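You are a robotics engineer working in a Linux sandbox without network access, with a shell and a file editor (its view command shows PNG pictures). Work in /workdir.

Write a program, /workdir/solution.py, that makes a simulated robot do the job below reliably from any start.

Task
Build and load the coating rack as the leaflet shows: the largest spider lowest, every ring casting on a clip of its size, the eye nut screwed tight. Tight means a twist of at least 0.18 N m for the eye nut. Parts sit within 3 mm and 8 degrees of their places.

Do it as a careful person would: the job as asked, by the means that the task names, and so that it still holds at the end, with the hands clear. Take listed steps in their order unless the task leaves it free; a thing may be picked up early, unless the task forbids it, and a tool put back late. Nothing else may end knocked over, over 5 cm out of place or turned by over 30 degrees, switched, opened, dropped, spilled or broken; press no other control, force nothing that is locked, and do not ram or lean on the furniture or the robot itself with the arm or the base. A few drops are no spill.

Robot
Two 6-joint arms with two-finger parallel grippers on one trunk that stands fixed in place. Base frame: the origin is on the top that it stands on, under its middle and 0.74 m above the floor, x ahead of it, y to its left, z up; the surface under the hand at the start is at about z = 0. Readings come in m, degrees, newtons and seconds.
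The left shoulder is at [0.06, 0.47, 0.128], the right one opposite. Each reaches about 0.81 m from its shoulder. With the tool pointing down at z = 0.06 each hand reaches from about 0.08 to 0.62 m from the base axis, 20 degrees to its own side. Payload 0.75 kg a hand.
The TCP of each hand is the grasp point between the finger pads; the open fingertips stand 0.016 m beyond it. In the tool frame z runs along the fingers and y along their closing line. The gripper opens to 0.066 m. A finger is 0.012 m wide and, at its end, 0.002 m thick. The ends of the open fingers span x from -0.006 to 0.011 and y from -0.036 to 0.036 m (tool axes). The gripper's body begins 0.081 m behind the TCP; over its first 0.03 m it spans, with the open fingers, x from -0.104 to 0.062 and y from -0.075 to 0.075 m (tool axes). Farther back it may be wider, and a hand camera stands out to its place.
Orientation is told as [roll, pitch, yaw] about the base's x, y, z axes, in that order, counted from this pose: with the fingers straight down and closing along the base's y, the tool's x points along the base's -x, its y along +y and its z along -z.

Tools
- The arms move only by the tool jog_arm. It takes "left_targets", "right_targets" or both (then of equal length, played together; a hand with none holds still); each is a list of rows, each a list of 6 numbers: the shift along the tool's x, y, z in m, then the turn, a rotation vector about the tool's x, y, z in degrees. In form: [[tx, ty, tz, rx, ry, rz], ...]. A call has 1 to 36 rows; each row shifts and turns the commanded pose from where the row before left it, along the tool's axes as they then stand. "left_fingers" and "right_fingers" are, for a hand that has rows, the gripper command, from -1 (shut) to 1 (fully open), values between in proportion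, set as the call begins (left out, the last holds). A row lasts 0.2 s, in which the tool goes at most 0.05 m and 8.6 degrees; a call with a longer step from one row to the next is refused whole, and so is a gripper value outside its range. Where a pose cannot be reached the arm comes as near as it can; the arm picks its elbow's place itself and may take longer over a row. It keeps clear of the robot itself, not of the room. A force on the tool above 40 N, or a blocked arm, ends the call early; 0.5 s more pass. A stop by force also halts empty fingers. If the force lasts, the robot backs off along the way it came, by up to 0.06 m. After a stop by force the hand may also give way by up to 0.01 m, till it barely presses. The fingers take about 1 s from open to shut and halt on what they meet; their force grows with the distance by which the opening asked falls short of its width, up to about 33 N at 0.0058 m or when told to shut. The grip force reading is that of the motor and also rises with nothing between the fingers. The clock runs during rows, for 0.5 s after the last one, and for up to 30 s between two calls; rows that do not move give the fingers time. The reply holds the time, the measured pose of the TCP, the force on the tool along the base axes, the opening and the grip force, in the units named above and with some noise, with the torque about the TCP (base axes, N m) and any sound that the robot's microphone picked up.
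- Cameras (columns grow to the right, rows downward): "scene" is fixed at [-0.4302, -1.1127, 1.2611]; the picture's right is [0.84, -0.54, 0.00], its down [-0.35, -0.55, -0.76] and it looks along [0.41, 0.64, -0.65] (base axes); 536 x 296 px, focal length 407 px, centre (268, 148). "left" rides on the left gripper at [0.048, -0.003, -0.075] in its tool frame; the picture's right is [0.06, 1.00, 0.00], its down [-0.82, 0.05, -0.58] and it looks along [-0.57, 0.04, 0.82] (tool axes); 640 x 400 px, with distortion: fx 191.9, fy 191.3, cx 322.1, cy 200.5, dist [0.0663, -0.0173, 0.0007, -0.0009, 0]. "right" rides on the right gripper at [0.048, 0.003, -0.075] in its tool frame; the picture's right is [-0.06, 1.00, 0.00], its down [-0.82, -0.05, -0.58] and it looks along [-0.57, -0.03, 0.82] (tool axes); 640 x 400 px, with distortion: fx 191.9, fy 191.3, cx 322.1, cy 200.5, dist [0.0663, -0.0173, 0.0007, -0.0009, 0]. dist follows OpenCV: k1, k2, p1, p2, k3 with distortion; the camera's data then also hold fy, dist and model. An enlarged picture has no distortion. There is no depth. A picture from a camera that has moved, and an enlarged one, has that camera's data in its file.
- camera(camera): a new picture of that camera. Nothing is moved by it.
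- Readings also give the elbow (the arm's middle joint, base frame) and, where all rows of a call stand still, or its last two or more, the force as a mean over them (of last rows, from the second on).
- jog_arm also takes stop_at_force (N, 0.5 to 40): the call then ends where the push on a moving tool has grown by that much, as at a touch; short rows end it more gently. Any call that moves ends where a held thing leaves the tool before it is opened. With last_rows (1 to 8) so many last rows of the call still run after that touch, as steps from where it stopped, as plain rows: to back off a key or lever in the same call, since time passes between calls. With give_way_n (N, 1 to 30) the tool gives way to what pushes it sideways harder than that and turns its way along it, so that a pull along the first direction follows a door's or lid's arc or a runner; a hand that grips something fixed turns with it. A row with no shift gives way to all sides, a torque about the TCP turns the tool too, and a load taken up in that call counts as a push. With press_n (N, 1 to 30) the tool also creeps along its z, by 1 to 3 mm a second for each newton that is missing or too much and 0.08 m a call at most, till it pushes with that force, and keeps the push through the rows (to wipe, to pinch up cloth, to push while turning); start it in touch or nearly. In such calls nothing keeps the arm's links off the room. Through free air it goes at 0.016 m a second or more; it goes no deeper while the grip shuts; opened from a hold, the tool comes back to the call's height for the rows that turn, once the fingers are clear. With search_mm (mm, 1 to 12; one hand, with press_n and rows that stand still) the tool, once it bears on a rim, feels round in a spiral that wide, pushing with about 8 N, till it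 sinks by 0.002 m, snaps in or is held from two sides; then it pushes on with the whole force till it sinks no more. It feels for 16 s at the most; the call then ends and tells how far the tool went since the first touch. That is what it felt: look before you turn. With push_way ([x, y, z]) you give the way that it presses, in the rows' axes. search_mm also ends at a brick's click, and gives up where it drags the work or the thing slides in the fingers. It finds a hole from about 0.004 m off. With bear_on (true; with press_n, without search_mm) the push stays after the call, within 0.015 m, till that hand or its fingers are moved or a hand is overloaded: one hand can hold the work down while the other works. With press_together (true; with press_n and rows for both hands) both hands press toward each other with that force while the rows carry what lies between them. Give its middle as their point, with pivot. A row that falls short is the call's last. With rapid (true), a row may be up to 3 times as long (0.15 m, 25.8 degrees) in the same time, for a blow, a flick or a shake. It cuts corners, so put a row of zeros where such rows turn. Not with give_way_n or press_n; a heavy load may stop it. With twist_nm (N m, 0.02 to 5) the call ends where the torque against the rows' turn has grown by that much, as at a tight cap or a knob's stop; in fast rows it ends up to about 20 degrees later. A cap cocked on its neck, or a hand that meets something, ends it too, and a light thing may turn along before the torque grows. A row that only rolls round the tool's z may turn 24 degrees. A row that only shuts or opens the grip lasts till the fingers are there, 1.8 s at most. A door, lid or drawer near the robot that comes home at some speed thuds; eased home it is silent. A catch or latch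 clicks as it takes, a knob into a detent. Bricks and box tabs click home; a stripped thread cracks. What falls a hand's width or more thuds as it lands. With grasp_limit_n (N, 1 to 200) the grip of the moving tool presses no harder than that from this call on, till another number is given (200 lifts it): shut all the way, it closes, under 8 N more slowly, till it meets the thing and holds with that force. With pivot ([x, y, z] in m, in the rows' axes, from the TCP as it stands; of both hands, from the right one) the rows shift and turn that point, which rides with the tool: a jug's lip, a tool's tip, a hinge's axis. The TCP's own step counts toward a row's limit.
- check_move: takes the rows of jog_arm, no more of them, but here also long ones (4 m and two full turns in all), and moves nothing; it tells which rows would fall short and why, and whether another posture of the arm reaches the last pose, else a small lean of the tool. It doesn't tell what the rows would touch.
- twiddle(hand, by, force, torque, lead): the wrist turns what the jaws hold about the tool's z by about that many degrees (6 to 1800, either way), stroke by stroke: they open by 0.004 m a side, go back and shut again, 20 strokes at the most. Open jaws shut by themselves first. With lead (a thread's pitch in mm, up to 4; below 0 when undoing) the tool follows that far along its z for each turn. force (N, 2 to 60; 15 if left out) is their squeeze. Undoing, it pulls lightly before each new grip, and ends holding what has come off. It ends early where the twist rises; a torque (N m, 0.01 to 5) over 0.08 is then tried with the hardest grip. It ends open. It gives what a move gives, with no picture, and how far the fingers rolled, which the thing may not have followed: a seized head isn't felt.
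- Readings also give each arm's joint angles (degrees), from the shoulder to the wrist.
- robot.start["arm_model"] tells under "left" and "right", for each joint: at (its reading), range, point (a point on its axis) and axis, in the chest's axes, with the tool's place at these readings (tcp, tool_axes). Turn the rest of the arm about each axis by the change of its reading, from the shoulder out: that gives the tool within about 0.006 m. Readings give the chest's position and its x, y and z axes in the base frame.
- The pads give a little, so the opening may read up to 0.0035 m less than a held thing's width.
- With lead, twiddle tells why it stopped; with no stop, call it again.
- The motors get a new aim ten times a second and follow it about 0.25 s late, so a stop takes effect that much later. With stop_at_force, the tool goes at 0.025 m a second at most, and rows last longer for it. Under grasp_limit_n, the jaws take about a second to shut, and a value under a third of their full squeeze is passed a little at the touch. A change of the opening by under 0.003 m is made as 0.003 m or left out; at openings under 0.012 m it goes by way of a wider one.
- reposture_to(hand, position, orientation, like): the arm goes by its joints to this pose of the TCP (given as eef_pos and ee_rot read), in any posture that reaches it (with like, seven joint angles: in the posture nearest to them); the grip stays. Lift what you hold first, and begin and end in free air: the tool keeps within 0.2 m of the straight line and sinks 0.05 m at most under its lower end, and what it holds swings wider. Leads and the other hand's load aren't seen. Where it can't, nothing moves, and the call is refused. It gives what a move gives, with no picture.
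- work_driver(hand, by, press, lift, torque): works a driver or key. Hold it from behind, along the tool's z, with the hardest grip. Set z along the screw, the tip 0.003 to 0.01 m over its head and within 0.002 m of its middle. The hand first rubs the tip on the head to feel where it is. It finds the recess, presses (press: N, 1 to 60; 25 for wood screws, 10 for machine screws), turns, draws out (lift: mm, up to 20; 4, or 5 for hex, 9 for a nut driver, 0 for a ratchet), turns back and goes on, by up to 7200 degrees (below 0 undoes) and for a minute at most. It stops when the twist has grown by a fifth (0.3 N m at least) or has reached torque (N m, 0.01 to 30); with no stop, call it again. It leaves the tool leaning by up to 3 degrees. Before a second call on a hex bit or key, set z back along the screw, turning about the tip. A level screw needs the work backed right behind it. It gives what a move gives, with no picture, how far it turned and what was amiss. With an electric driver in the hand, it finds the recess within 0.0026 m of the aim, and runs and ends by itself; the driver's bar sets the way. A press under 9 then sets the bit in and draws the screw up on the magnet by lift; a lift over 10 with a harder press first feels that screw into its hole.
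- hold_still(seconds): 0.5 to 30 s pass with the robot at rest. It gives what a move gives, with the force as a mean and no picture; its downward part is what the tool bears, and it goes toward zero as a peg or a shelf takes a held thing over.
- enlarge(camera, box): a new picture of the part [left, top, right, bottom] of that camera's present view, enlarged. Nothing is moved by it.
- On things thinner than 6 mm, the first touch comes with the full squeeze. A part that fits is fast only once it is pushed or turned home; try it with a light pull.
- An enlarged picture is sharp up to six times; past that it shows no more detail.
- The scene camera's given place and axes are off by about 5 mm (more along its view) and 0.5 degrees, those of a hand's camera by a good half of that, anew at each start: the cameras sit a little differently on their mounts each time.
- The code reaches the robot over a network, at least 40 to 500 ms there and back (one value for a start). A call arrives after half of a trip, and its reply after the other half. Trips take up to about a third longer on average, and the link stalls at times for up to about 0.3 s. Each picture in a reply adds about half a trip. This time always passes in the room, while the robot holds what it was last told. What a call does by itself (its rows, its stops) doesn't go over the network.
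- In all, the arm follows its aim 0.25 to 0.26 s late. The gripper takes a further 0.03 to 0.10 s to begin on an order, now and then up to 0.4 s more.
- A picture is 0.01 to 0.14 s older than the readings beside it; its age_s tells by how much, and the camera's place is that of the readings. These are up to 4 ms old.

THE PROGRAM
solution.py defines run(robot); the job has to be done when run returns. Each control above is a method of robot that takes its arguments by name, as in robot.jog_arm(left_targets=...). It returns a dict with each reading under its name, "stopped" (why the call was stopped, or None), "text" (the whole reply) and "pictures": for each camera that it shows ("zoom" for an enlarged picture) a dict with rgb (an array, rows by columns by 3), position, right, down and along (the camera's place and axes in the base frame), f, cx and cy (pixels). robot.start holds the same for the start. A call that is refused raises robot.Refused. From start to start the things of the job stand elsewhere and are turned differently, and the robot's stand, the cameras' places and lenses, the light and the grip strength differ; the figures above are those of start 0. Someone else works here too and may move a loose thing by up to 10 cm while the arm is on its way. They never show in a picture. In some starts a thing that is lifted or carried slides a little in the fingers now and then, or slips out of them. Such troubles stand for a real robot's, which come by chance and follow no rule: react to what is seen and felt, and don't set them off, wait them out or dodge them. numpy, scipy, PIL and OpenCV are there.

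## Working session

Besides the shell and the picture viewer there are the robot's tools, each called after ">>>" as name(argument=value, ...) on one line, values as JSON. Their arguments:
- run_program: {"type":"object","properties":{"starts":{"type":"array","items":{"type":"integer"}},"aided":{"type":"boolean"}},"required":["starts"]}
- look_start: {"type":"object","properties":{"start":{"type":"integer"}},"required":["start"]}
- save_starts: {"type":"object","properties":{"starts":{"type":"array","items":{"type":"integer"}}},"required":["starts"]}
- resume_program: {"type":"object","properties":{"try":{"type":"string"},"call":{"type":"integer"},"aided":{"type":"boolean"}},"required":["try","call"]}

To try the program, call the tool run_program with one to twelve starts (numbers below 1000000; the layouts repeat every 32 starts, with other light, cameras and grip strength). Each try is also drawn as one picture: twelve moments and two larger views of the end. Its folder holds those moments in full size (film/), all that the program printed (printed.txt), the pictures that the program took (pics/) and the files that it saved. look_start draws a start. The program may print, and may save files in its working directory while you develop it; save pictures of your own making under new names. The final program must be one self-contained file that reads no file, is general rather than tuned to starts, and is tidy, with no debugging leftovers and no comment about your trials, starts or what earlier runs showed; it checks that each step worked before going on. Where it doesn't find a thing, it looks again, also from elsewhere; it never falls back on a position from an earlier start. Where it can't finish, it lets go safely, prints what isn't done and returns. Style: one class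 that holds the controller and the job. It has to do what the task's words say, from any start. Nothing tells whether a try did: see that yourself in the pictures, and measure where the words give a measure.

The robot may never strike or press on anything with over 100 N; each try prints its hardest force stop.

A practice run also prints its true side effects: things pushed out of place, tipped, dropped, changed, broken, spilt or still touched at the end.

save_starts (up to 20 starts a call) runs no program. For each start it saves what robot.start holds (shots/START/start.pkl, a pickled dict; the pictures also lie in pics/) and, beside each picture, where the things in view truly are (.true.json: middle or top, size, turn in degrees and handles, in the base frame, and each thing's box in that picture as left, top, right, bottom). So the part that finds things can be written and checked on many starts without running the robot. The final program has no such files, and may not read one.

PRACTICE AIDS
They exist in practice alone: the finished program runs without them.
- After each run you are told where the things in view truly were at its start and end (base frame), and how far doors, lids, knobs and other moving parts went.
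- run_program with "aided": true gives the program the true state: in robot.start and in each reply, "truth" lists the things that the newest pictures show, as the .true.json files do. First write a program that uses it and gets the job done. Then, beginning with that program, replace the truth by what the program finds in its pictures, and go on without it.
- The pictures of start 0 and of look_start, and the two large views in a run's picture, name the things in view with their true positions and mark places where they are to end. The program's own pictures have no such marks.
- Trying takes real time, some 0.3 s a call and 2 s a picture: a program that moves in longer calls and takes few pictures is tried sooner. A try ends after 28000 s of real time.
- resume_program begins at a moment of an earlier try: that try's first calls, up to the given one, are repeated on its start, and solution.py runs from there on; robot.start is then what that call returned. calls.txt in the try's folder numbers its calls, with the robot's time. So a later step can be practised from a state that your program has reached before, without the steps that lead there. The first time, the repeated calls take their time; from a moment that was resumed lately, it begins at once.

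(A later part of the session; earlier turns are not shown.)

```bash
cd /workdir && cat src/c_vision.py src/d_motion.py
```

```text
# ---------------------------------------------------------------- fitting outlines to pictures

def project(picture, points):
    """Pixels of points that are given in the camera's frame."""
    depth = np.maximum(points[..., 2], 1e-3)
    x, y = points[..., 0] / depth, points[..., 1] / depth
    k1, k2, p1, p2 = picture.get('dist', np.zeros(4))[:4]
    r2 = np.minimum(x * x + y * y, 4.5)
    gain = 1 + k1 * r2 + k2 * r2 * r2
    u = x * gain + 2 * p1 * x * y + p2 * (r2 + 2 * x * x)
    v = y * gain + 2 * p2 * x * y + p1 * (r2 + 2 * y * y)
    return np.stack([u * picture['f'] + picture['cx'] - .5,
                     v * picture.get('fy', picture['f']) + picture['cy'] - .5], -1)


def pixels_at(image, uv):
    return cv2.remap(image, uv.astype(np.float32), None, cv2.INTER_LINEAR,
                     borderMode=cv2.BORDER_REPLICATE)


def in_frame(picture, uv, border=4):
    rows, columns = picture['rgb'].shape[:2]
    return np.all((uv > border) & (uv < (columns - 1 - border, rows - 1 - border)), axis=-1)


def silhouette(edges, eye):
    """The point of each section that a sight line grazes, and the outward normal there."""
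    centre, along, out = edges[:, :3], edges[:, 3:6], edges[:, 6:9]
    wide, high, radius = edges[:, 9:10], edges[:, 10:11], edges[:, 11:12]
    up = np.cross(along, out)
    points = centre
    for _ in range(2):
        normal = unit(np.cross(along, points - eye))
        normal *= np.where(np.sum(normal * out, 1, keepdims=True) < 0, -1, 1)
        corner = np.sign(np.sum(normal * up, 1, keepdims=True))
        points = centre + out * (wide - radius) + up * (high - radius) * corner + normal * radius
    return points, normal


def edge_pixels(picture, seen, edges):
    """For a thing at `seen` in the camera's frame: its outline in space and in the picture."""
    points, normal = silhouette(edges, inv(seen)[:3, 3])
    uv = project(picture, carried(seen, points))
    along = unit(project(picture, carried(seen, points + 1e-5 * edges[:, 3:6])) - uv)
    outward = (project(picture, carried(seen, points + 1e-5 * normal)) - uv) / 1e-5
    across = along[:, ::-1] * (-1, 1)
    scale = np.sum(across * outward, 1)
    return SimpleNamespace(points=points, normal=normal, uv=uv, along=along,
                           across=across * np.sign(scale)[:, None], scale=np.abs(scale) + 1e-6)


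def behind_balls(points, eye, balls):
    sight = points - eye
    length = norm(sight, axis=1, keepdims=True)
    centres = balls[:, :3] - eye
    depth = sight / length @ centres.T
    miss = np.sum(centres ** 2, 1) - depth ** 2
    return np.any((miss < balls[:, 3] ** 2) & (depth < length - balls[:, 3]) & (depth > 0), axis=1)


def behind_fingers(points, eye, opening):
    """Points and eye in the tool's frame; the sight lines are judged where they pass the tips."""
    rise = points[..., 2:] - eye[2]
    tips = eye + (points - eye) * (FINGERTIP - eye[2]) / np.maximum(rise, 1e-3)
    x, beyond = tips[..., 0], np.abs(tips[..., 1]) - opening / 2
    inner = beyond > -1.5 * MM + np.maximum(0, -2.5 * MM - x) * (4.5 * opening + .05)
    outer = x < np.maximum(-1 * MM, 10 * MM - beyond * .25)
    between = (np.abs(points[..., 1]) < opening / 2 - MM) & (points[..., 2] < FINGERTIP)
    return inner & outer & ~between | (rise[..., 0] < 5 * MM)


def nearest_edges(picture, outline, colours, reach):
    """How far outward (m) the picture's edge lies from each sample, and whether there is one."""
    span = np.maximum(reach * outline.scale, 1.5)[:, None]
    half = min(np.ceil(np.median(span) * 1.5), 90) + 3
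    steps = np.arange(-half, half + .1, .5)
    grid = outline.uv[:, None] + outline.across[:, None] * steps[:, None]
    rgb = sum(pixels_at(picture['image'], grid + side * outline.along[:, None]) for side in (-1, 0, 1))
    slope = gaussian_filter1d(np.einsum('nmc,nc->nm', rgb, colours), 1.8, axis=1, order=1) / -1.5
    peak = (slope[:, 1:-1] >= slope[:, :-2]) & (slope[:, 1:-1] > slope[:, 2:])
    weight = peak * np.minimum(slope[:, 1:-1], 20 + .2 * slope[:, 1:-1])
    best = np.argmax(weight * np.exp(-(steps[1:-1] / span) ** 2), axis=1) + 1
    before, at, after = (slope[np.arange(len(best)), best + k] for k in (-1, 0, 1))
    offset = steps[best] + .25 * (before - after) / np.minimum(before - 2 * at + after, -1e-6)
    return offset / outline.scale, (at > 2.5) & (np.abs(offset) < 1.3 * span[:, 0])


def fit_outline(picture, seen, edges, prior, reach):
    """Refines `seen`. prior: the information matrix of a twist from it, in the thing's axes."""
    start = seen
    for width in np.geomspace(reach, .6 * MM, 5):
        outline = edge_pixels(picture, seen, edges)
        offset, found = nearest_edges(picture, outline, edges[:, 12:], width)
        rows = np.hstack([outline.normal, np.cross(outline.points, outline.normal)])
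        noise = np.hypot(.3 / outline.scale, .12 * MM)
        gone, step = to_twist(inv(start) @ seen), np.zeros(6)
        for spread in (1, .5, .3, .3):
            scale = np.maximum(spread * width, noise)
            weight = found / noise ** 2 / (1 + ((offset - rows @ step) / scale) ** 2) ** 2 / 3
            information = rows.T * weight @ rows
            pull = rows.T @ (weight * offset)
            step = np.linalg.solve(information + prior, pull - prior @ gone)
        seen = seen @ from_twist(step)
    good = found & (np.abs(offset - rows @ step) < np.maximum(.6 * MM, .8 / outline.scale))
    return SimpleNamespace(seen=seen, information=information, pull=pull - information @ step,
                           count=int(good.sum()), share=good.mean(), good=good, outline=outline)


def best_on_grid(picture, camera, edges, pose, centre, radius, yaws, step):
    """The pose, slid over the table and turned about `centre`, whose outline best meets edges."""
    blur = max(.7, .55 * step * picture['f'] / norm(camera[:3, 3] - pose[:3, 3]))
    shrink = min(1.0, 1.5 / blur)
    image = cv2.resize(picture['image'], None, fx=shrink, fy=shrink, interpolation=cv2.INTER_AREA)
    image = cv2.GaussianBlur(image, (0, 0), blur * shrink)
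    dv, du = (slope * 2.5 * blur * shrink for slope in np.gradient(image, axis=(0, 1)))
    ticks = np.arange(-round(radius / step), round(radius / step) + 1) * step
    slides = np.array([(x, y, 0) for x in ticks for y in ticks if np.hypot(x, y) < radius + step])
    best = (-np.inf, pose)
    for yaw in yaws:
        turned = shift(*centre) @ turn(Z, yaw) @ shift(*-centre) @ pose
        seen = inv(camera) @ turned
        outline = edge_pixels(picture, seen, edges)
        uv = project(picture, carried(seen, outline.points)[:, None] + slides @ camera[:3, :3])
        small = (uv + .5) * shrink - .5
        across = outline.across[:, None]
        slope = pixels_at(du, small) * across[..., :1] + pixels_at(dv, small) * across[..., 1:]
        contrast = -np.einsum('nmc,nc->nm', slope, edges[:, 12:])
        score = np.sum((np.tanh(contrast / 18) + contrast / 250) * in_frame(picture, uv), axis=0)
        if score.max() > best[0]:
            best = (score.max(), shift(*slides[score.argmax()]) @ turned)
    return best[1]


# ---------------------------------------------------------------- the controller and the job

# Spread of the joints' offsets, of their sag and of the camera's seat, and of one look's noise.
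ERROR_SPREAD = np.r_[np.array([1, 1.5, 1.5, 3, 3, 3]) * DEG, .001, .02, .03, .15, .15, .001,
                     .003, .003, .004, .01, .01, .01]
LOOK_NOISE = np.r_[np.full(3, .25 * MM), np.full(3, .08 * DEG)]
# How far a thing may be from where it is expected: shifts and turns about the room's axes.
ROUGHLY = np.array([.02, .02, .015, .07, .07, .3])
RESTING = np.array([.01, .01, .0007, .006, .006, .3])
ON_POST = np.array([.001, .001, .001, .03, .03, .1])
IN_FINGERS = np.array([.003, .003, .002, .05, .05, .05])
SEARCH_PLACES = {
    'left': ((.30, .25), (.18, .35), (.42, .40), (.30, .0), (.45, .1), (.15, .05), (.3, .55)),
    'right': ((.30, -.15), (.47, -.35), (.18, -.42), (.62, -.28), (.46, .0), (.33, -.5), (.15, -.1),
              (.55, -.6), (.3, .1))}


class RackBuilder:
    """Drives both arms, keeps track of the things on the table and does the job.

    A step that fails raises RuntimeError; the step above it tries again or gives up.
    """

    def __init__(self, robot):
        self.robot = robot
        self.reply = robot.start
        self.aim = {hand: self.reading(hand) for hand in HANDS}
        self.aim_unsure = dict.fromkeys(HANDS, True)
        self.lag_learned = {hand: np.zeros((3, 6)) for hand in HANDS}
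        self.errors = {hand: np.zeros(18) for hand in HANDS}
        self.lens = {hand: robot.start['pictures'][hand] for hand in HANDS}
        self.told_mount = {hand: inv(self.reading(hand)) @ self.told_camera(self.lens[hand])
                           for hand in HANDS}
        self.held = dict.fromkeys(HANDS)
        self.things, self.sightings = [], []
        self.random = np.random.default_rng(1)

    # ------------------------------------------------------------ where the arms are

    def reading(self, hand):
        pose = shift(*self.reply[hand + '_eef_pos'])
        pose[:3, :3] = Rotation.from_euler('xyz', self.reply[hand + '_ee_rot'], degrees=True).as_matrix()
        return pose @ DOWN

    @staticmethod
    def told_camera(picture):
        return from_axes(picture['position'], [picture[axis] for axis in ('right', 'down', 'along')])

    def joints(self, hand):
        return solve_joints(hand, self.reading(hand))

    def joint_errors(self, hand, q):
        return self.errors[hand][:6] + self.errors[hand][6:12] * gravity_levers(hand, q)

    def tool(self, hand, q=None):
        """Where the tool truly is at these (or the present) joint readings."""
        q = self.joints(hand) if q is None else q
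        return chain(hand, q + self.joint_errors(hand, q))[0]

    def joints_for(self, hand, pose):
        q = solve_joints(hand, pose)
        return q - self.joint_errors(hand, q - self.joint_errors(hand, q))

    def mount(self, hand):
        return MOUNT[hand] @ from_twist(self.errors[hand][12:])

    def opening(self, hand):
        return self.reply[hand + '_gripper_width']

    # ------------------------------------------------------------ moving

    def lag(self, hand, q, way):
        """Command minus reading while each joint slides `way` (-1, 1), or rests mid-play (0)."""
        out = norm(wrist_of(hand, chain(hand, q)[0])[:2])
        level = np.sin(q[1] + q[2])
        low = np.array([-.12, .39 - 4.85 * out, -.8 * level, -.13, -.16, -.12]) * DEG
        high = np.array([.12, .34 - 1.55 * out, -.1 * level, .13, .16, .12]) * DEG
        low, high = low + self.lag_learned[hand][-1], high + self.lag_learned[hand][1]
        return (high + low) / 2 + way * (high - low) / 2

    def drive(self, hand, commands, pace=1.0, rest=3, **options):
        """Sends the arm through these joint commands; False if something stopped it."""
        rows = []
        for q in commands:
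            target = chain(hand, q)[0]
            way = to_twist(inv(self.aim[hand]) @ target)
            count = int(max(norm(way[:3]) / .035, norm(way[3:]) / (7.5 * DEG)) / pace) + 1
            for left in range(count, 0, -1):
                step = to_twist(inv(self.aim[hand]) @ target) / left
                self.aim[hand] = self.aim[hand] @ from_twist(step)
                rows.append(np.r_[step[:3], step[3:] / DEG].tolist())
        rows += [[0.0] * 6] * rest
        for first in range(0, len(rows), 36):
            self.reply = self.robot.jog_arm(**{hand + '_targets': rows[first:first + 36]}, **options)
            if self.reply['stopped']:
                self.lose_aim(hand)
                return False
        return True

    def lose_aim(self, hand):
        q = self.joints(hand)
        self.aim[hand] = chain(hand, q + self.lag(hand, q, 0))[0]
        self.aim_unsure[hand] = True

    def renew_aim(self, hand):
        """In free air: gives the arm an absolute aim, from which rows can be counted again."""
        aim = self.aim[hand]
        try:
            self.reply = self.robot.reposture_to(
                hand=hand, position=aim[:3, 3].tolist(),
                orientation=Rotation.from_matrix((aim @ DOWN)[:3, :3]).as_euler('xyz', True).tolist(),
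                like=list(self.reply[hand + '_joint angles']))
            self.aim_unsure[hand] = False
        except self.robot.Refused:
            pass

    def follow(self, hand, path, **options):
        """Takes the joint readings along this path, with the friction's lag made up for."""
        path = [self.joints(hand)] + list(path)
        ways = [np.clip((b - a) / (.1 * DEG), -1, 1) for a, b in zip(path, path[1:])]
        commands = [q + self.lag(hand, q, way) for q, way in zip(path, ways[:1] + ways)]
        return self.drive(hand, commands, **options)

    def straight(self, hand, start, goal, step=.02):
        way = to_twist(inv(start) @ goal)
        count = int(max(norm(way[:3]) / step, norm(way[3:]) / (6 * DEG))) + 1
        return [self.joints_for(hand, leaned(hand, start @ from_twist(way * k / count)))
                for k in range(1, count + 1)]

    def glide(self, hand, goal, pace=.4, **options):
        return self.follow(hand, self.straight(hand, self.tool(hand), goal, .03 * pace), pace=pace,
                           **options)

    def rise(self, hand, height, pace=.5):
        return self.glide(hand, shift(z=height) @ self.tool(hand), pace)

    def settle(self, hand, goal, within=.5 * MM, tries=8):
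        """Nudges the joints that are off, and learns their play, until the tool is at the goal."""
        wanted = self.joints_for(hand, goal)
        effect = jacobian(hand, wanted) * np.array([1, 1, .7, .07, .07, .07])[:, None]
        for _ in range(tries):
            q = self.joints(hand)
            if norm(effect @ (wanted - q)) < within:
                return True
            way = np.sign(wanted - q) * (norm(effect, axis=0) * np.abs(wanted - q) > .4 * within)
            if not self.drive(hand, [np.where(way, wanted, q) + self.lag(hand, q, way)]):
                return False
            short = np.clip(wanted - self.joints(hand), -.3 * DEG, .3 * DEG)
            for side in (-1, 1):
                learned = self.lag_learned[hand][side] + .45 * short * (way == side)
                self.lag_learned[hand][side] = np.clip(learned, -.8 * DEG, .8 * DEG)
        return norm(effect @ (wanted - self.joints(hand))) < 3 * within

    def obstacles(self, *besides):
        skipped = besides + tuple(self.held.values())
        return np.vstack([MAST] + [moved_balls(thing.shape.balls, thing.pose) for thing in self.things
                                   if not any(thing is other for other in skipped)])

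    def room_to_pass(self, hand, pose, balls):
        gap = room_around(hand, pose, self.opening(hand), balls)
        thing = self.held[hand]
        if thing:
            load = moved_balls(thing.shape.balls, pose @ thing.grip)
            gap = min(gap, np.min(cdist(load[:, :3], balls[:, :3]) - balls[:, 3] - load[:, 3:]))
        return gap

    def travel(self, hand, goal):
        """Up, across at the lowest height that clears everything known, and down to the goal."""
        if self.aim_unsure[hand] and self.tool(hand)[2, 3] > .06:
            self.renew_aim(hand)
        start, balls, best = self.tool(hand), self.obstacles(), (-np.inf, None)
        needed = min(.02, *(self.room_to_pass(hand, end, balls) - 2 * MM for end in (start, goal)))
        for height in (.07, .12, .17, .21, .25, .3, .35):
            ends = [shift(z=max(0, height - end[2, 3])) @ end for end in (start, goal)]
            up, down = self.straight(hand, start, ends[0]), self.straight(hand, goal, ends[1])[::-1]
            count = int(np.abs((down[0] - up[-1]) * (1.8, 1.8, 1.3, 1, 1, 1)).max() / (7 * DEG)) + 2
            across = np.linspace(up[-1], down[0], count)
            poses = [self.tool(hand, q) for q in np.linspace(up[-1], down[0], 2 * count)]
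            gap = min(min(self.room_to_pass(hand, pose, balls), pose[2, 3] - .03) for pose in poses)
            if gap > best[0]:
                best = (gap, up + list(across[1:]) + down[1:] + [self.joints_for(hand, leaned(hand, goal))])
            if gap > needed:
                break
        if not self.follow(hand, best[1], rest=4):
            raise RuntimeError(f'the {hand} arm was stopped on its way')

    def park(self, hand):
        goal = flat(.25, SHOULDER[hand][1], z=.27) @ DOWN
        if norm(self.tool(hand)[:3, 3] - goal[:3, 3]) > .05:
            self.travel(hand, goal)

    def set_fingers(self, hand, opening, **options):
        command = float(np.clip(2 * opening / FULL_OPENING - 1, -1, 1))
        self.drive(hand, [], rest=2, **{hand + '_fingers': command}, **options)
```

```bash
cd /workdir && cat src/e_seeing.py src/z_end.py dev/build.sh dev/wrap.py dev/x1.py dev/v.py
```

```text
    # ------------------------------------------------------------ seeing

    def camera(self, picture):
        return self.tool(picture['hand'], picture['q']) @ self.mount(picture['hand'])

    def photograph(self, hand, points=None, margin=0.0):
        """A picture by the hand's camera, enlarged on these points if there are any."""
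        if points is None:
            picture = self.robot.camera(camera=hand)['pictures'][hand]
        else:
            seen = carried(inv(self.tool(hand) @ self.mount(hand)), points)
            uv = np.clip(project(self.lens[hand], seen), 0, (640, 400))
            border = 3 + margin * self.lens[hand]['f'] / max(np.median(seen[:, 2]), .05)
            half = np.clip(np.max((np.ptp(uv, axis=0) / 2 + border) / (1.6, 1)), 34, 200) * np.array([1.6, 1])
            middle = np.clip((uv.min(0) + uv.max(0)) / 2, half, (640, 400) - half)
            box = np.r_[middle - half, middle + half].round().astype(int).tolist()
            picture = self.robot.enlarge(camera=hand, box=box)['pictures']['zoom']
        q = solve_joints(hand, self.told_camera(picture) @ inv(self.told_mount[hand]))
        return dict(picture, hand=hand, q=q, image=picture['rgb'].astype(np.float32),
                    opening=self.opening(hand))

    def close_up(self, hand, thing, margin):
        return self.photograph(hand, carried(self.pose_of(thing), thing.shape.edges[:, :3]), margin)

    def pose_of(self, thing):
        for hand in HANDS:
            if self.held[hand] is thing:
                return self.tool(hand) @ thing.grip
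        return thing.pose

    def visible_edges(self, picture, thing, pose):
        hand, camera = picture['hand'], self.camera(picture)
        outline = edge_pixels(picture, inv(camera) @ pose, thing.shape.edges)
        points = carried(pose, outline.points)
        others = [moved_balls(other.shape.balls, self.pose_of(other)) for other in self.things
                  if other is not thing and other.kind not in ('tray', 'leaflet')
                  and not (thing.kind == 'post' and other.kind == 'stand')]
        own = moved_balls(thing.shape.balls, pose) * (1, 1, 1, .85)
        in_tool = carried(self.mount(hand) @ inv(camera), points)
        hidden = (behind_balls(points, camera[:3, 3], np.vstack([own] + others))
                  | behind_fingers(in_tool, self.mount(hand)[:3, 3], picture['opening']))
        return thing.shape.edges[in_frame(picture, outline.uv) & ~hidden]

    def measure(self, picture, thing, spread, radius=0.0, yaws=(0.0,), reach=None):
        """Fits a thing's outline near its expected pose; the fit's share says how well it holds."""
        camera, pose, shape = self.camera(picture), self.pose_of(thing), thing.shape
        edges = self.visible_edges(picture, thing, pose)
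        if len(edges) > 5 and (radius or len(yaws) > 1):
            centre = carried(pose, shape.height / 2 * Z)
            pose = best_on_grid(picture, camera, edges, pose, centre, radius, yaws, shape.step)
            edges = self.visible_edges(picture, thing, pose)
        if len(edges) < max(6, .2 * len(shape.edges)):
            return SimpleNamespace(pose=pose, share=0.0, count=0)
        to_room = np.kron(np.eye(2), pose[:3, :3]) / spread[:, None]
        fit = fit_outline(picture, inv(camera) @ pose, edges, to_room.T @ to_room,
                          reach or 1.3 * shape.step)
        fit.pose = camera @ fit.seen
        return fit

    @staticmethod
    def yaws_for(shape, span=np.pi):
        if not shape.symmetry:
            return (0.0,)
        span = min(span, np.pi / shape.symmetry)
        return np.linspace(-span, span, 2 * int(span * shape.radius / shape.step / 1.6) + 3)

    def blobs(self, picture, shape):
        """Places on the table where a patch of the shape's colour and size stands out."""
        radius, height = shape.blob
        cell, hand, camera = max(2 * MM, radius / 8), picture['hand'], self.camera(picture)
        x, y = np.meshgrid(np.arange(.06, .73, cell), np.arange(-.76, .72, cell))
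        grid = np.dstack([x, y, np.full_like(x, height)])
        seen = carried(inv(camera), grid)
        uv = project(picture, seen)
        clear = in_frame(picture, uv) & ~behind_fingers(
            carried(self.mount(hand), seen), self.mount(hand)[:3, 3], picture['opening'])
        colour = pixels_at(picture['image'], uv) @ shape.colour
        means = []
        for sigma in np.array([.6, 1.3]) * radius / cell:
            weight = cv2.GaussianBlur(clear * 1.0, (0, 0), sigma)
            means.append(cv2.GaussianBlur(colour * clear, (0, 0), sigma) / (weight + 1e-6))
        contrast = (means[0] - means[1]) * clear
        peaks = (contrast == maximum_filter(contrast, int(2.5 * radius / cell))) & (contrast > 3.5)
        return grid[peaks][np.argsort(-contrast[peaks])]

    def new_thing(self, kind, pose):
        return SimpleNamespace(kind=kind, shape=SHAPES[kind], pose=pose, grip=None, fitted=False)

    def identify(self, picture, kinds, place, spread):
        """Which of these kinds, lying how, best explains what the picture shows at a place."""
        best = (0.0, None, None)
        for kind in kinds:
            shape = SHAPES[kind]
            for rest in shape.rests:
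                thing = self.new_thing(kind, flat(*place[:2]) @ rest)
                fit = self.measure(picture, thing, spread, 4 * shape.step, self.yaws_for(shape))
                if fit.share > best[0]:
                    thing.pose = fit.pose
                    best = (fit.share, thing, fit)
        return best

    def count(self, kinds):
        return sum(thing.kind in kinds for thing in self.things)

    def overlook(self, hand, place):
        """Goes to where the camera sees this part of the table from high above."""
        self.park(OTHER[hand])
        out = np.array([min(place[0] - .05, .34), place[1]]) - SHOULDER[hand][:2]
        eye = SHOULDER[hand][:2] + unit(out) * np.clip(norm(out), .16, .38)
        self.travel(hand, facing(np.r_[eye, .40], np.r_[place, 0], 0))
        if not self.held[hand] and self.opening(hand) < FULL_OPENING - 2 * MM:
            self.set_fingers(hand, FULL_OPENING)

    def scan(self, hand, wanted, spread=RESTING * 3):
        """Adds what the camera now shows of the wanted things: {kinds that look alike: number}."""
        picture = self.photograph(hand)
        for kinds, number in wanted.items():
            for place in self.blobs(picture, SHAPES[kinds[len(kinds) // 2]])[:number + 7]:
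                if self.count(kinds) >= number:
                    break
                if any(norm(carried(other.pose, other.shape.height / 2 * Z)[:2] - place[:2]) < .02
                       for other in self.things if other.shape.width and not other.fitted):
                    continue
                share, thing, _ = self.identify(picture, kinds, place, spread)
                if share > .5:
                    close = self.close_up(hand, thing, .015)
                    middle = carried(thing.pose, thing.shape.height / 2 * Z)
                    share, thing, fit = self.identify(close, kinds, middle, spread)
                    if share > .72 and fit.count > .4 * len(thing.shape.edges):
                        self.things.append(thing)

    def search(self, hands, wanted, first=(), spread=RESTING * 3):
        """Looks over the table, from more and more places, until all wanted things are known."""
        for hand in hands:
            for place in tuple(first) + SEARCH_PLACES[hand]:
                if all(self.count(kinds) >= number for kinds, number in wanted.items()):
                    return
                self.overlook(hand, place)
                self.scan(hand, wanted, spread)
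        for kinds, number in wanted.items():
            if self.count(kinds) < number:
                raise RuntimeError(f'could not find every {" or ".join(kinds)}')

    # ------------------------------------------------------------ calibration

    def sighting_model(self, hand, q, pose):
        """How the errors (18), the thing's place (3) and a look's noise show in its seen pose."""
        tool = np.eye(4) if q is None else self.tool(hand, q)
        camera, back = tool @ self.mount(hand), np.kron(np.eye(2), pose[:3, :3].T)
        axes, lever = camera[:3, :3].T, pose[:3, 3] - camera[:3, 3]
        seat = -back @ np.vstack([np.hstack([axes, 0 * axes]), np.hstack([np.cross(axes, lever), axes])]).T
        joints, sag = np.zeros((2, 6, 6))
        if q is not None:
            joints = -back @ jacobian(hand, q + self.joint_errors(hand, q), pose[:3, 3])
            sag = joints * gravity_levers(hand, q)
        noise = seat * LOOK_NOISE * (.4 if q is None else 1)
        return inv(camera) @ pose, np.hstack([joints, sag, seat]), back[:, (0, 1, 5)], noise @ noise.T

    def solve_errors(self):
        """Least squares over all sightings, for both arms' errors and the fixtures' places.
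        Returns the information matrix."""
        fixtures = [thing for thing in self.things if thing.kind in ('stand', 'tray')]
        for thing in fixtures:
            thing.pose = flat(*thing.pose[:2, 3], yaw_of(thing.pose))
        spread = np.r_[ERROR_SPREAD, ERROR_SPREAD, np.ones(3 * len(fixtures))]
        for softness in (1e4, 1e3, 100, 30):
            information = np.diag(spread ** -2)
            pull = -information[:, :36] @ np.concatenate([self.errors[hand] for hand in HANDS])
            for hand, q, thing, fit in self.sightings:
                seen, errors, place, noise = self.sighting_model(hand, q, thing.pose if thing else np.eye(4))
                rows = np.zeros((6, len(spread)))
                rows[:, 18 * HANDS.index(hand):][:, :18] = errors
                if thing:
                    rows[:, 36 + 3 * [t is thing for t in fixtures].index(True):][:, :3] = place
                blur = inv(np.eye(6) + fit.information @ noise)
                miss = to_twist(inv(fit.seen) @ seen)
                weight = 1 / (1 + miss @ blur @ fit.information @ miss / softness)
                information += weight * rows.T @ blur @ fit.information @ rows
                pull += weight * rows.T @ blur @ (fit.pull - fit.information @ miss)
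            step = np.linalg.solve(information, pull)
            for k, hand in enumerate(HANDS):
                self.errors[hand] += step[18 * k:18 * k + 18]
            for thing, (x, y, yaw) in zip(fixtures, step[36:].reshape(-1, 3)):
                thing.pose = shift(x, y) @ thing.pose @ turn(Z, yaw)
        return information

    def sight_fingers(self, hand):
        """The fingers' edges against the table show how the camera sits on the gripper."""
        for opening in (.025, FULL_OPENING):
            self.set_fingers(hand, opening)
            edges = finger_edges(self.opening(hand))
            picture = self.photograph(hand, carried(self.tool(hand), edges[:, :3]), .008)
            seen = inv(self.mount(hand))
            edges = edges[in_frame(picture, edge_pixels(picture, seen, edges).uv)]
            fit = fit_outline(picture, seen, edges, np.diag(np.repeat([.006, .02], 3) ** -2), .007)
            if fit.share > .55:
                self.sightings.append((hand, None, None, fit))
                self.solve_errors()

    def sight_fixture(self, hand, thing, rough=False):
        picture = self.close_up(hand, thing, .06 if rough else .02)
        fit = self.measure(picture, thing, ROUGHLY, .06 if rough else .018, self.yaws_for(thing.shape, .1))
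        if fit.share > .65 and fit.count > .35 * len(thing.shape.edges):
            self.sightings.append((hand, picture['q'], thing, fit))
            return True
        return False

    def viewpoints(self, hand, thing, number):
        """Random safe poses from which the hand's camera sees a fixture."""
        balls, poses = self.obstacles(), []
        for _ in range(40 * number):
            eye = self.random.uniform((.1, -.3, .2), (.4, .3, .42)) + thing.pose[1, 3] * Y
            target = thing.pose[:3, 3] + self.random.normal(0, .025, 3) + .03 * Z
            pose = facing(eye, target, self.random.uniform(-np.pi, np.pi))
            if (reach_left(hand, pose) > .015 and pose[2, 2] < -.7 and .1 < pose[0, 3] < .4
                    and pose[1, 3] * SENSE[hand] < .1 and abs(pose[1, 3]) < .55
                    and room_around(hand, pose, FULL_OPENING, balls) > .04):
                poses.append(pose)
            if len(poses) == number:
                break
        return poses

    def calibrate(self, hand, fixtures, looks):
        """Looks at the fixtures from the poses that tell most about the arm's errors."""
        self.park(OTHER[hand])
        views = [(thing, pose) for thing in fixtures for pose in self.viewpoints(hand, thing, 60)]
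        own, done = slice(18 * HANDS.index(hand), 18 * HANDS.index(hand) + 18), 0
        for _ in range(2 * looks):
            unsure = inv(self.solve_errors())[own, own]
            if done == looks:
                return

            def gain(view):
                q = solve_joints(hand, view[1])
                _, errors, _, noise = self.sighting_model(hand, q, view[0].pose)
                noise = noise + np.diag(np.array([.0002, .0002, .0005, .002, .002, 1]) ** 2)
                told = np.linalg.slogdet(np.eye(6) + inv(noise) @ errors @ unsure @ errors.T)[1]
                way = np.abs(q - self.joints(hand)).max()
                return told - way * (6 if done < 2 else .3)

            thing, pose = views.pop(int(np.argmax([gain(view) for view in views])))
            self.travel(hand, pose)
            done += self.sight_fixture(hand, thing, rough=done < 3)
        raise RuntimeError(f'could not calibrate the {hand} arm')


def run(robot):
    RackBuilder(robot).run()
#!/bin/bash
# build.sh [experiment file [run dir, snapshot name]]
cd /workdir
cat src/[a-z]_*.py > dev/core.py
if [ -z "$1" ]; then cp dev/core.py solution.py; else
cat dev/core.py dev/wrap.py $1 > solution.py
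if [ -n "$2" ]; then python3 - "$2" "$3" <<'P'
import pickle,sys,base64
e=[e for e in pickle.load(open(sys.argv[1]+'/log.pkl','rb')) if e['kind']=='snap' and e['name']==sys.argv[2]][-1]
open('solution.py','a').write('\nSTATE=%r\n'%base64.b64encode(e['data'])); print('resume at call',e['n'])
P
fi; fi
python3 -c "import ast;ast.parse(open('/workdir/solution.py').read())"


# ---- development wrapper
import pickle, time, traceback, base64, zlib
np.set_printoptions(precision=2,suppress=True,linewidth=170)
class Spy:
    def __init__(s,robot): s.r=robot; s.log=[]; s.n=0; s.start=robot.start; s.Refused=robot.Refused; s.truth=robot.start.get('truth')
    def __getattr__(s,name):
        f=getattr(s.r,name)
        def g(**kw):
            s.n+=1; r=f(**kw); s.truth=r.get('truth') or s.truth
            if name not in ('camera','enlarge'):
                s.log.append(dict(kind='call',n=s.n,name=name,kw=kw,r={k:v for k,v in r.items() if k not in('pictures','truth')}))
                if r.get('stopped') or 'icrophone' in r['text'] or 'sound' in r['text']: print('  #',s.n,name,'STOPPED' if r.get('stopped') else '',r.get('stopped'),[l for l in r['text'].split('\n') if 'sound' in l or 'icrophone' in l])
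            return r
        return g
def tw(T): return to_twist(T)*[1e3,1e3,1e3,57.3,57.3,57.3]
class Dev(RackBuilder):
    def photograph(s,hand,*a,**k):
        p=super().photograph(hand,*a,**k); p['n']=s.robot.n
        s.robot.log.append(dict(kind='pic',n=p['n'],pic={k:v for k,v in p.items() if k not in('image','rgb')},jpg=cv2.imencode('.jpg',p['rgb'],[1,97,cv2.IMWRITE_JPEG_SAMPLING_FACTOR,cv2.IMWRITE_JPEG_SAMPLING_FACTOR_444])[1],cam=s.camera(p),truth=s.robot.truth)); return p
    def measure(s,picture,thing,*a,**k):
        before=s.pose_of(thing); f=super().measure(picture,thing,*a,**k)
        s.robot.log.append(dict(kind='fit',n=picture['n'],what=thing.kind,before=before,pose=f.pose,share=f.share,count=f.count,uv=f.outline.uv.astype('f2') if f.count else None,good=f.good if f.count else None))
        return f
    def settle(s,hand,goal,*a,**k):
        n=s.robot.n; ok=super().settle(hand,goal,*a,**k)
        s.robot.log.append(dict(kind='settle',n=s.robot.n,calls=s.robot.n-n,ok=ok,err=tw(inv(goal)@s.tool(hand)))); return ok
    def snap(s,name):
        d={k:v for k,v in s.__dict__.items() if k not in('robot','reply','lens')}
        d['lens']={h:dict(p,rgb=None) for h,p in s.lens.items()}
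        for _,_,_,f in s.sightings: f.outline=f.good=None
        sh=[t.shape for t in s.things]
        for t in s.things: t.shape=None
        s.robot.log.append(dict(kind='snap',n=s.robot.n,name=name,data=zlib.compress(pickle.dumps(d))))
        for t,x in zip(s.things,sh): t.shape=x
    def restore(s,data):
        s.__dict__.update(pickle.loads(zlib.decompress(base64.b64decode(data))))
        for t in s.things: t.shape=SHAPES[t.kind]
    def show(s):
        for h in HANDS: e=s.errors[h]; print(h,'off',e[:6]/DEG,'sag',e[6:12],'mount',e[12:]*[1e3,1e3,1e3,57,57,57])
        for t in s.things:
            c=carried(t.pose,t.shape.height/2*Z); tr=[u for u in (s.robot.start.get('truth') or []) if norm(np.array(u['centre'])[:2]-c[:2])<.02]
            print('  ',t.kind,(c*1e3).round(1),round(yaw_of(t.pose)/DEG,1),*([(c-tr[0]['centre'])*1e3,tr[0]['yaw'],tr[0]['name']] if tr else []))
def run(robot):
    b=Dev(Spy(robot)); t=time.process_time()
    try: experiment(b)
    except Exception: traceback.print_exc(file=__import__('sys').stdout)
    print('cpu',round(time.process_time()-t),'calls',b.robot.n)
    pickle.dump(b.robot.log,open('log.pkl','wb'))
def experiment(b):
    for h in HANDS:
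        b.travel(h, shift(z=max(0,.26-b.tool(h)[2,3]))@b.tool(h)); b.park(h)
    b.overlook('right',(.3,-.3)); b.sight_fingers('right')
    b.search(['right'],{('stand',):1},spread=ROUGHLY); stand=b.things[0]
    print(b.sight_fixture('right',stand,True)); b.calibrate('right',[stand],9); b.show()
    b.overlook('left',(.2,.1)); b.sight_fingers('left')
    b.search(['left'],{('tray',):1},spread=ROUGHLY); tray=b.things[1]
    print(b.sight_fixture('left',tray,True)); b.calibrate('left',[stand,tray],9); b.show()
    b.snap('cal')
    for h,q,t,f in b.sightings:
        seen,*_=b.sighting_model(h,q,t.pose if t else np.eye(4)); print(h,t and t.kind,round(f.share,2),f.count,tw(inv(f.seen)@seen))
    for hs,w in ((['left'],{tuple(s+' ring' for s in SIZES):12}),(['right'],{tuple(s+' spider' for s in SIZES):3,('collar',):1,('nut',):1,('spacer',):3})):
        try: b.search(hs,w)
        except RuntimeError as e: print(e)
    b.show(); b.snap('found')
"""v.py run  n1,n2,..|a:b  [cols scale] : pictures with their best/last fits;  v.py run list"""
import pickle,sys,cv2,numpy as np,glob
def load(run): return pickle.load(open((glob.glob(f'/workdir/runs/{run}*')[0])+'/log.pkl','rb'))
def picture(e):
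    p=dict(e['pic']); p['rgb']=cv2.imdecode(e['jpg'],1); p['image']=p['rgb'].astype(np.float32); return p
if __name__=='__main__':
    L=load(sys.argv[1]); P={e['n']:e for e in L if e['kind']=='pic'}; F={}
    for e in L:
        if e['kind']=='fit': F.setdefault(e['n'],[]).append(e)
    if sys.argv[2]=='list':
        a,b=map(int,sys.argv[3].split(':')) if len(sys.argv)>3 else (0,1e9)
        for n,e in P.items():
            if a<=n<=b:
                fs=sorted(F.get(n,[]),key=lambda f:-f['share'])[:3]
                print(n,e['pic']['hand'][0],'full' if 'dist' in e['pic'] else 'z%.1f'%(e['pic']['f']/192),'; '.join('%s %.2f %d (%.0f,%.0f,%.0f)'%(f['what'],f['share'],f['count'],*f['pose'][:3,3]*1e3) for f in fs))
        sys.exit()
    ns=[]
    for part in sys.argv[2].split(','):
        if ':' in part: a,b=map(int,part.split(':')); ns+=[n for n in P if a<=n<=b]
        else: ns.append(int(part))
    cols=int(sys.argv[3]) if len(sys.argv)>3 else 3; sc=float(sys.argv[4]) if len(sys.argv)>4 else .8
    ims=[]
    for n in ns:
        im=picture(P[n])['rgb'][:,:,::-1]; im=cv2.copyMakeBorder(im,0,max(0,400-im.shape[0]),0,max(0,640-im.shape[1]),0)[:400,:640]
        im=cv2.resize(im,None,fx=sc,fy=sc,interpolation=cv2.INTER_AREA if sc<1 else cv2.INTER_CUBIC); txt=str(n); done=[]
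        for f in sorted(F.get(n,[]),key=lambda f:-f['share']):
            if f['uv'] is None or any(np.linalg.norm(f['pose'][:3,3]-d)<.012 for d in done): continue
            if done and f['share']<.45: continue
            done.append(f['pose'][:3,3]); txt+=' %s %.2f'%(f['what'],f['share'])
            for u,g in zip(f['uv'].astype(float),f['good']): cv2.circle(im,tuple(np.round((u+.5)*sc-.5).astype(int).tolist()),1,(0,0,255) if g else (255,255,0),-1)
        cv2.putText(im,txt,(4,14),0,0.5,(255,0,255),1); ims.append(im)
    while len(ims)%cols: ims.append(ims[0]*0)
    cv2.imwrite('/workdir/view/a.png',np.vstack([np.hstack(ims[i:i+cols]) for i in range(0,len(ims),cols)]))
```

```bash
cd /workdir && python3 dev/v.py 011 list | tail -90 && python3 dev/v.py 011 73,71,104,117,127,122,132,131,114,121,77,79 3 0.8
```

```text
52 l z2.7 stand 1.00 72 (311,13,0)
54 l z2.9 stand 0.90 71 (308,11,-2)
56 l z2.1 stand 0.95 62 (311,10,0)
58 l z2.1 stand 0.90 70 (312,11,1)
60 l z3.1 stand 0.97 76 (311,11,-0)
62 l z2.6 stand 1.00 51 (312,12,0)
64 l full small ring 1.00 64 (375,285,20); small ring 1.00 64 (386,350,20); small ring 1.00 38 (397,415,20)
65 l z5.8 large ring 0.44 21 (547,99,20); medium ring 0.39 21 (549,103,20); small ring 0.34 15 (549,102,20)
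66 l z5.8 large ring 0.29 15 (588,84,-0); small ring 0.28 15 (590,92,-0); medium ring 0.26 14 (590,88,-0)
67 l z5.8 small ring 0.40 12 (523,99,-0); small ring 0.30 9 (508,106,20); medium ring 0.20 8 (513,106,20)
68 l z5.9 medium ring 0.80 61 (308,297,21); small ring 0.59 38 (303,296,19); small ring 0.48 31 (317,296,0)
69 l z5.9 medium ring 0.84 64 (297,232,21); small ring 0.64 41 (292,231,20); medium ring 0.45 34 (298,232,1)
70 l z5.9 medium ring 0.70 53 (319,362,19); small ring 0.50 32 (329,365,-0); medium ring 0.47 36 (322,367,-0)
71 l z5.9 small ring 0.81 52 (375,285,19); small ring 0.52 33 (381,288,1); medium ring 0.39 30 (377,288,0)
72 l z5.9 small ring 0.69 44 (387,351,17); small ring 0.47 30 (392,355,2); medium ring 0.32 24 (381,351,20)
73 l z5.8 large ring 0.85 73 (220,245,22); large ring 0.50 43 (220,246,11); medium ring 0.42 32 (216,244,20)
74 l z5.9 small ring 0.78 28 (397,415,20); small ring 0.57 25 (403,424,0); medium ring 0.54 20 (402,414,20)
75 l z5.9 medium ring 0.81 61 (331,428,19); medium ring 0.76 57 (333,436,2); small ring 0.46 29 (340,432,0)
77 l full small ring 1.00 35 (375,214,0); small ring 1.00 33 (363,219,20); small ring 1.00 63 (397,350,0)
78 l z5.9 medium ring 0.51 20 (719,102,20); large ring 0.48 20 (718,98,20); medium ring 0.42 16 (725,93,-0)
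79 l z5.9 medium ring 0.45 9 (227,-174,20); small ring 0.40 17 (223,-187,-0); small ring 0.38 6 (226,-176,20)
80 l z5.9 medium ring 0.47 36 (234,307,20); small ring 0.41 26 (243,307,20); large ring 0.35 30 (234,309,5)
81 l z5.8 medium ring 0.74 56 (319,361,19); small ring 0.55 35 (323,358,20); medium ring 0.54 41 (327,363,2)
82 l z5.8 small ring 0.91 32 (376,214,-0); small ring 0.75 24 (365,219,20); medium ring 0.49 18 (371,213,0)
83 l z5.9 medium ring 0.57 43 (264,442,0); small ring 0.30 19 (273,441,0); large ring 0.29 25 (269,443,1)
84 l z6.1 small ring 0.57 17 (318,-220,0); medium ring 0.56 15 (323,-218,-0); large ring 0.52 13 (328,-216,0)
85 l z5.8 small ring 0.70 44 (387,349,18); small ring 0.65 41 (398,351,0); large ring 0.44 37 (407,345,-1)
87 l full small ring 0.89 57 (385,351,20); small ring 0.66 42 (387,350,0); small ring 0.65 40 (671,425,20)
88 l z5.8 large ring 0.36 10 (664,581,20); medium ring 0.32 6 (650,573,20); small ring 0.23 5 (662,581,20)
89 l z6.0 small ring 0.81 52 (386,352,20); small ring 0.48 31 (387,350,1); medium ring 0.39 30 (384,350,-0)
90 l z5.8 medium ring 0.27 20 (672,426,20); small ring 0.27 17 (670,434,20); small ring 0.25 16 (663,419,-0)
91 l z5.8 small ring 0.50 10 (682,228,0); large ring 0.45 9 (669,227,-0); medium ring 0.42 11 (673,229,-0)
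93 l full large ring 0.80 20 (255,441,20); small ring 0.79 19 (268,452,0); medium ring 0.74 17 (259,439,20)
94 l z5.7 large ring 0.88 29 (255,441,19); medium ring 0.76 26 (259,438,20); small ring 0.74 25 (264,434,20)
95 l z6.0 medium ring 0.62 20 (328,375,0); large ring 0.62 26 (325,375,-1); small ring 0.29 18 (323,382,20)
96 l z5.9 small ring 0.31 14 (314,9,20); medium ring 0.29 17 (321,5,20); small ring 0.27 11 (320,5,-0)
98 l full large ring 0.96 25 (318,373,-0); small ring 0.75 12 (320,371,0); small ring 0.65 15 (579,-74,20)
99 l z5.9 small ring 0.36 9 (578,-71,20); medium ring 0.29 8 (583,-71,20); large ring 0.28 8 (582,-72,20)
100 l z6.0 large ring 0.92 22 (318,373,-0); medium ring 0.83 52 (320,364,20); large ring 0.61 35 (316,365,19)
102 l full large ring 0.84 21 (226,253,0); small ring 0.71 29 (324,6,0); large ring 0.68 58 (250,388,1)
103 l z5.9 large ring 0.33 28 (736,-210,-0); medium ring 0.29 21 (737,-209,0); small ring 0.22 13 (735,-212,-0)
104 l z5.9 large ring 0.79 67 (238,320,2); medium ring 0.53 40 (245,316,-0); small ring 0.43 27 (251,317,-1)
105 l z6.0 large ring 0.75 64 (250,389,1); medium ring 0.59 44 (257,385,-1); small ring 0.44 27 (241,387,0)
106 l z5.9 large ring 0.81 22 (227,253,0); large ring 0.79 65 (223,246,17); medium ring 0.54 19 (220,249,0)
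107 l z5.8 small ring 0.45 20 (314,11,20); small ring 0.41 17 (325,7,0); medium ring 0.27 13 (330,3,-0)
109 l full small ring 0.56 35 (678,405,20); small ring 0.54 14 (193,298,0); medium ring 0.53 39 (696,409,0)
110 l z6.1 medium ring 0.48 15 (192,301,21); small ring 0.35 9 (189,300,-0); large ring 0.33 12 (189,291,-0)
111 l z5.9 medium ring 0.29 22 (679,410,20); large ring 0.27 23 (680,413,20); large ring 0.26 22 (679,409,-1)
114 r full small spider 0.94 128 (446,-205,0); medium spider 0.88 120 (270,-395,0); small spider 0.67 91 (270,-394,0)
115 r z5.9 small spider 0.97 132 (446,-205,-1); medium spider 0.62 84 (447,-205,-2); large spider 0.54 73 (446,-205,-1)
116 r z3.7 medium spider 0.70 95 (270,-395,-1); small spider 0.46 62 (270,-394,-1); large spider 0.41 56 (270,-394,-0)
117 r z3.3 large spider 0.49 67 (286,-224,-1); small spider 0.31 42 (286,-222,-0); medium spider 0.24 32 (286,-223,0)
118 r z5.9 collar 0.71 34 (428,-502,2)
119 r z5.0 spacer 0.31 5 (230,260,0)
121 r full collar 0.96 46 (430,-503,-0); nut 0.67 22 (366,1,0); nut 0.57 43 (414,-430,14)
122 r z6.0 collar 0.46 22 (429,-503,0)
123 r z6.0 nut 0.33 25 (417,-421,13); nut 0.31 18 (445,-427,-0)
124 r z5.5 nut 0.32 21 (366,1,0); nut 0.18 9 (361,30,14)
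126 r full medium spider 0.98 133 (270,-395,-0); collar 0.83 40 (430,-504,-0); small spider 0.68 93 (270,-395,0)
127 r z4.6 medium spider 0.60 81 (270,-395,-1); small spider 0.41 56 (269,-395,0); large spider 0.36 49 (270,-395,-1)
128 r z3.8 large spider 0.55 47 (286,-224,-2); small spider 0.49 42 (286,-225,-1); medium spider 0.43 36 (286,-225,-1)
129 r z5.8 collar 0.60 29 (429,-503,0)
130 r z5.9 nut 0.37 20 (273,-397,0); nut 0.18 14 (260,-395,14)
131 r z5.8 nut 0.34 26 (416,-424,13); nut 0.34 23 (429,-431,0)
132 r z5.8 spacer 0.58 28 (421,-550,1)
133 r z5.8 spacer 0.46 22 (394,-383,1)
135 r full spacer 0.65 13 (445,-427,0); nut 0.58 15 (444,-419,-0); nut 0.54 13 (433,-403,14)
136 r z6.1 nut 0.38 9 (413,-418,14); nut 0.33 9 (441,-425,-0)
137 r z6.1 spacer 0.54 15 (447,-428,0)
139 r full collar 0.67 8 (314,249,0); spacer 0.64 7 (721,206,-0); nut 0.52 14 (305,-249,-0)
140 r z6.1 collar 0.00 0 (312,249,0)
141 r z6.1 nut 0.48 15 (306,-250,-0); nut 0.16 5 (297,-235,14)
142 r z5.8 spacer 0.33 7 (722,204,0)
144 r full collar 0.88 42 (431,-502,-0); medium spider 0.87 106 (271,-393,0); large spider 0.67 79 (286,-223,0)
145 r z3.3 medium spider 0.59 74 (271,-393,-0); large spider 0.44 52 (271,-393,-0); small spider 0.38 52 (271,-394,1)
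146 r z3.1 large spider 0.56 68 (287,-222,-2); small spider 0.40 54 (287,-226,1); medium spider 0.40 52 (287,-223,-1)
147 r z5.9 collar 0.58 28 (431,-502,0)
148 r z5.9 nut 0.34 26 (417,-422,13); nut 0.27 17 (435,-436,1)
150 r full medium spider 0.91 86 (270,-396,-1); large spider 0.80 82 (286,-226,-1); small spider 0.78 76 (270,-396,0)
151 r z5.4 medium spider 0.80 78 (271,-398,-3); small spider 0.61 60 (270,-396,-0); large spider 0.54 50 (270,-396,-1)
152 r z4.7 large spider 0.54 60 (286,-226,-2); small spider 0.41 47 (285,-224,1); medium spider 0.38 43 (285,-224,1)
153 r z4.9 large spider 0.54 60 (286,-226,-2); small spider 0.41 47 (285,-224,1); medium spider 0.38 43 (285,-224,1)
155 r full collar 0.78 31 (431,-501,0); nut 0.70 39 (416,-429,14); spacer 0.54 7 (406,-548,0)
156 r z6.1 collar 0.65 31 (432,-501,-0)
157 r z6.1 nut 0.52 35 (416,-428,13); nut 0.31 19 (444,-439,-0)
158 r z6.1 spacer 0.27 6 (406,-550,-0)
160 r full nut 0.61 19 (423,-225,14); large spider 0.57 74 (285,-225,0); nut 0.51 25 (426,422,14)
161 r z2.7 large spider 0.37 49 (284,-225,-1); small spider 0.33 45 (284,-224,0); medium spider 0.32 43 (283,-224,0)
162 r z6.0 nut 0.30 9 (424,-223,14); nut 0.00 0 (417,-239,0)
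163 r z5.9 nut 0.19 9 (424,423,14); nut 0.14 9 (425,396,-0)
```

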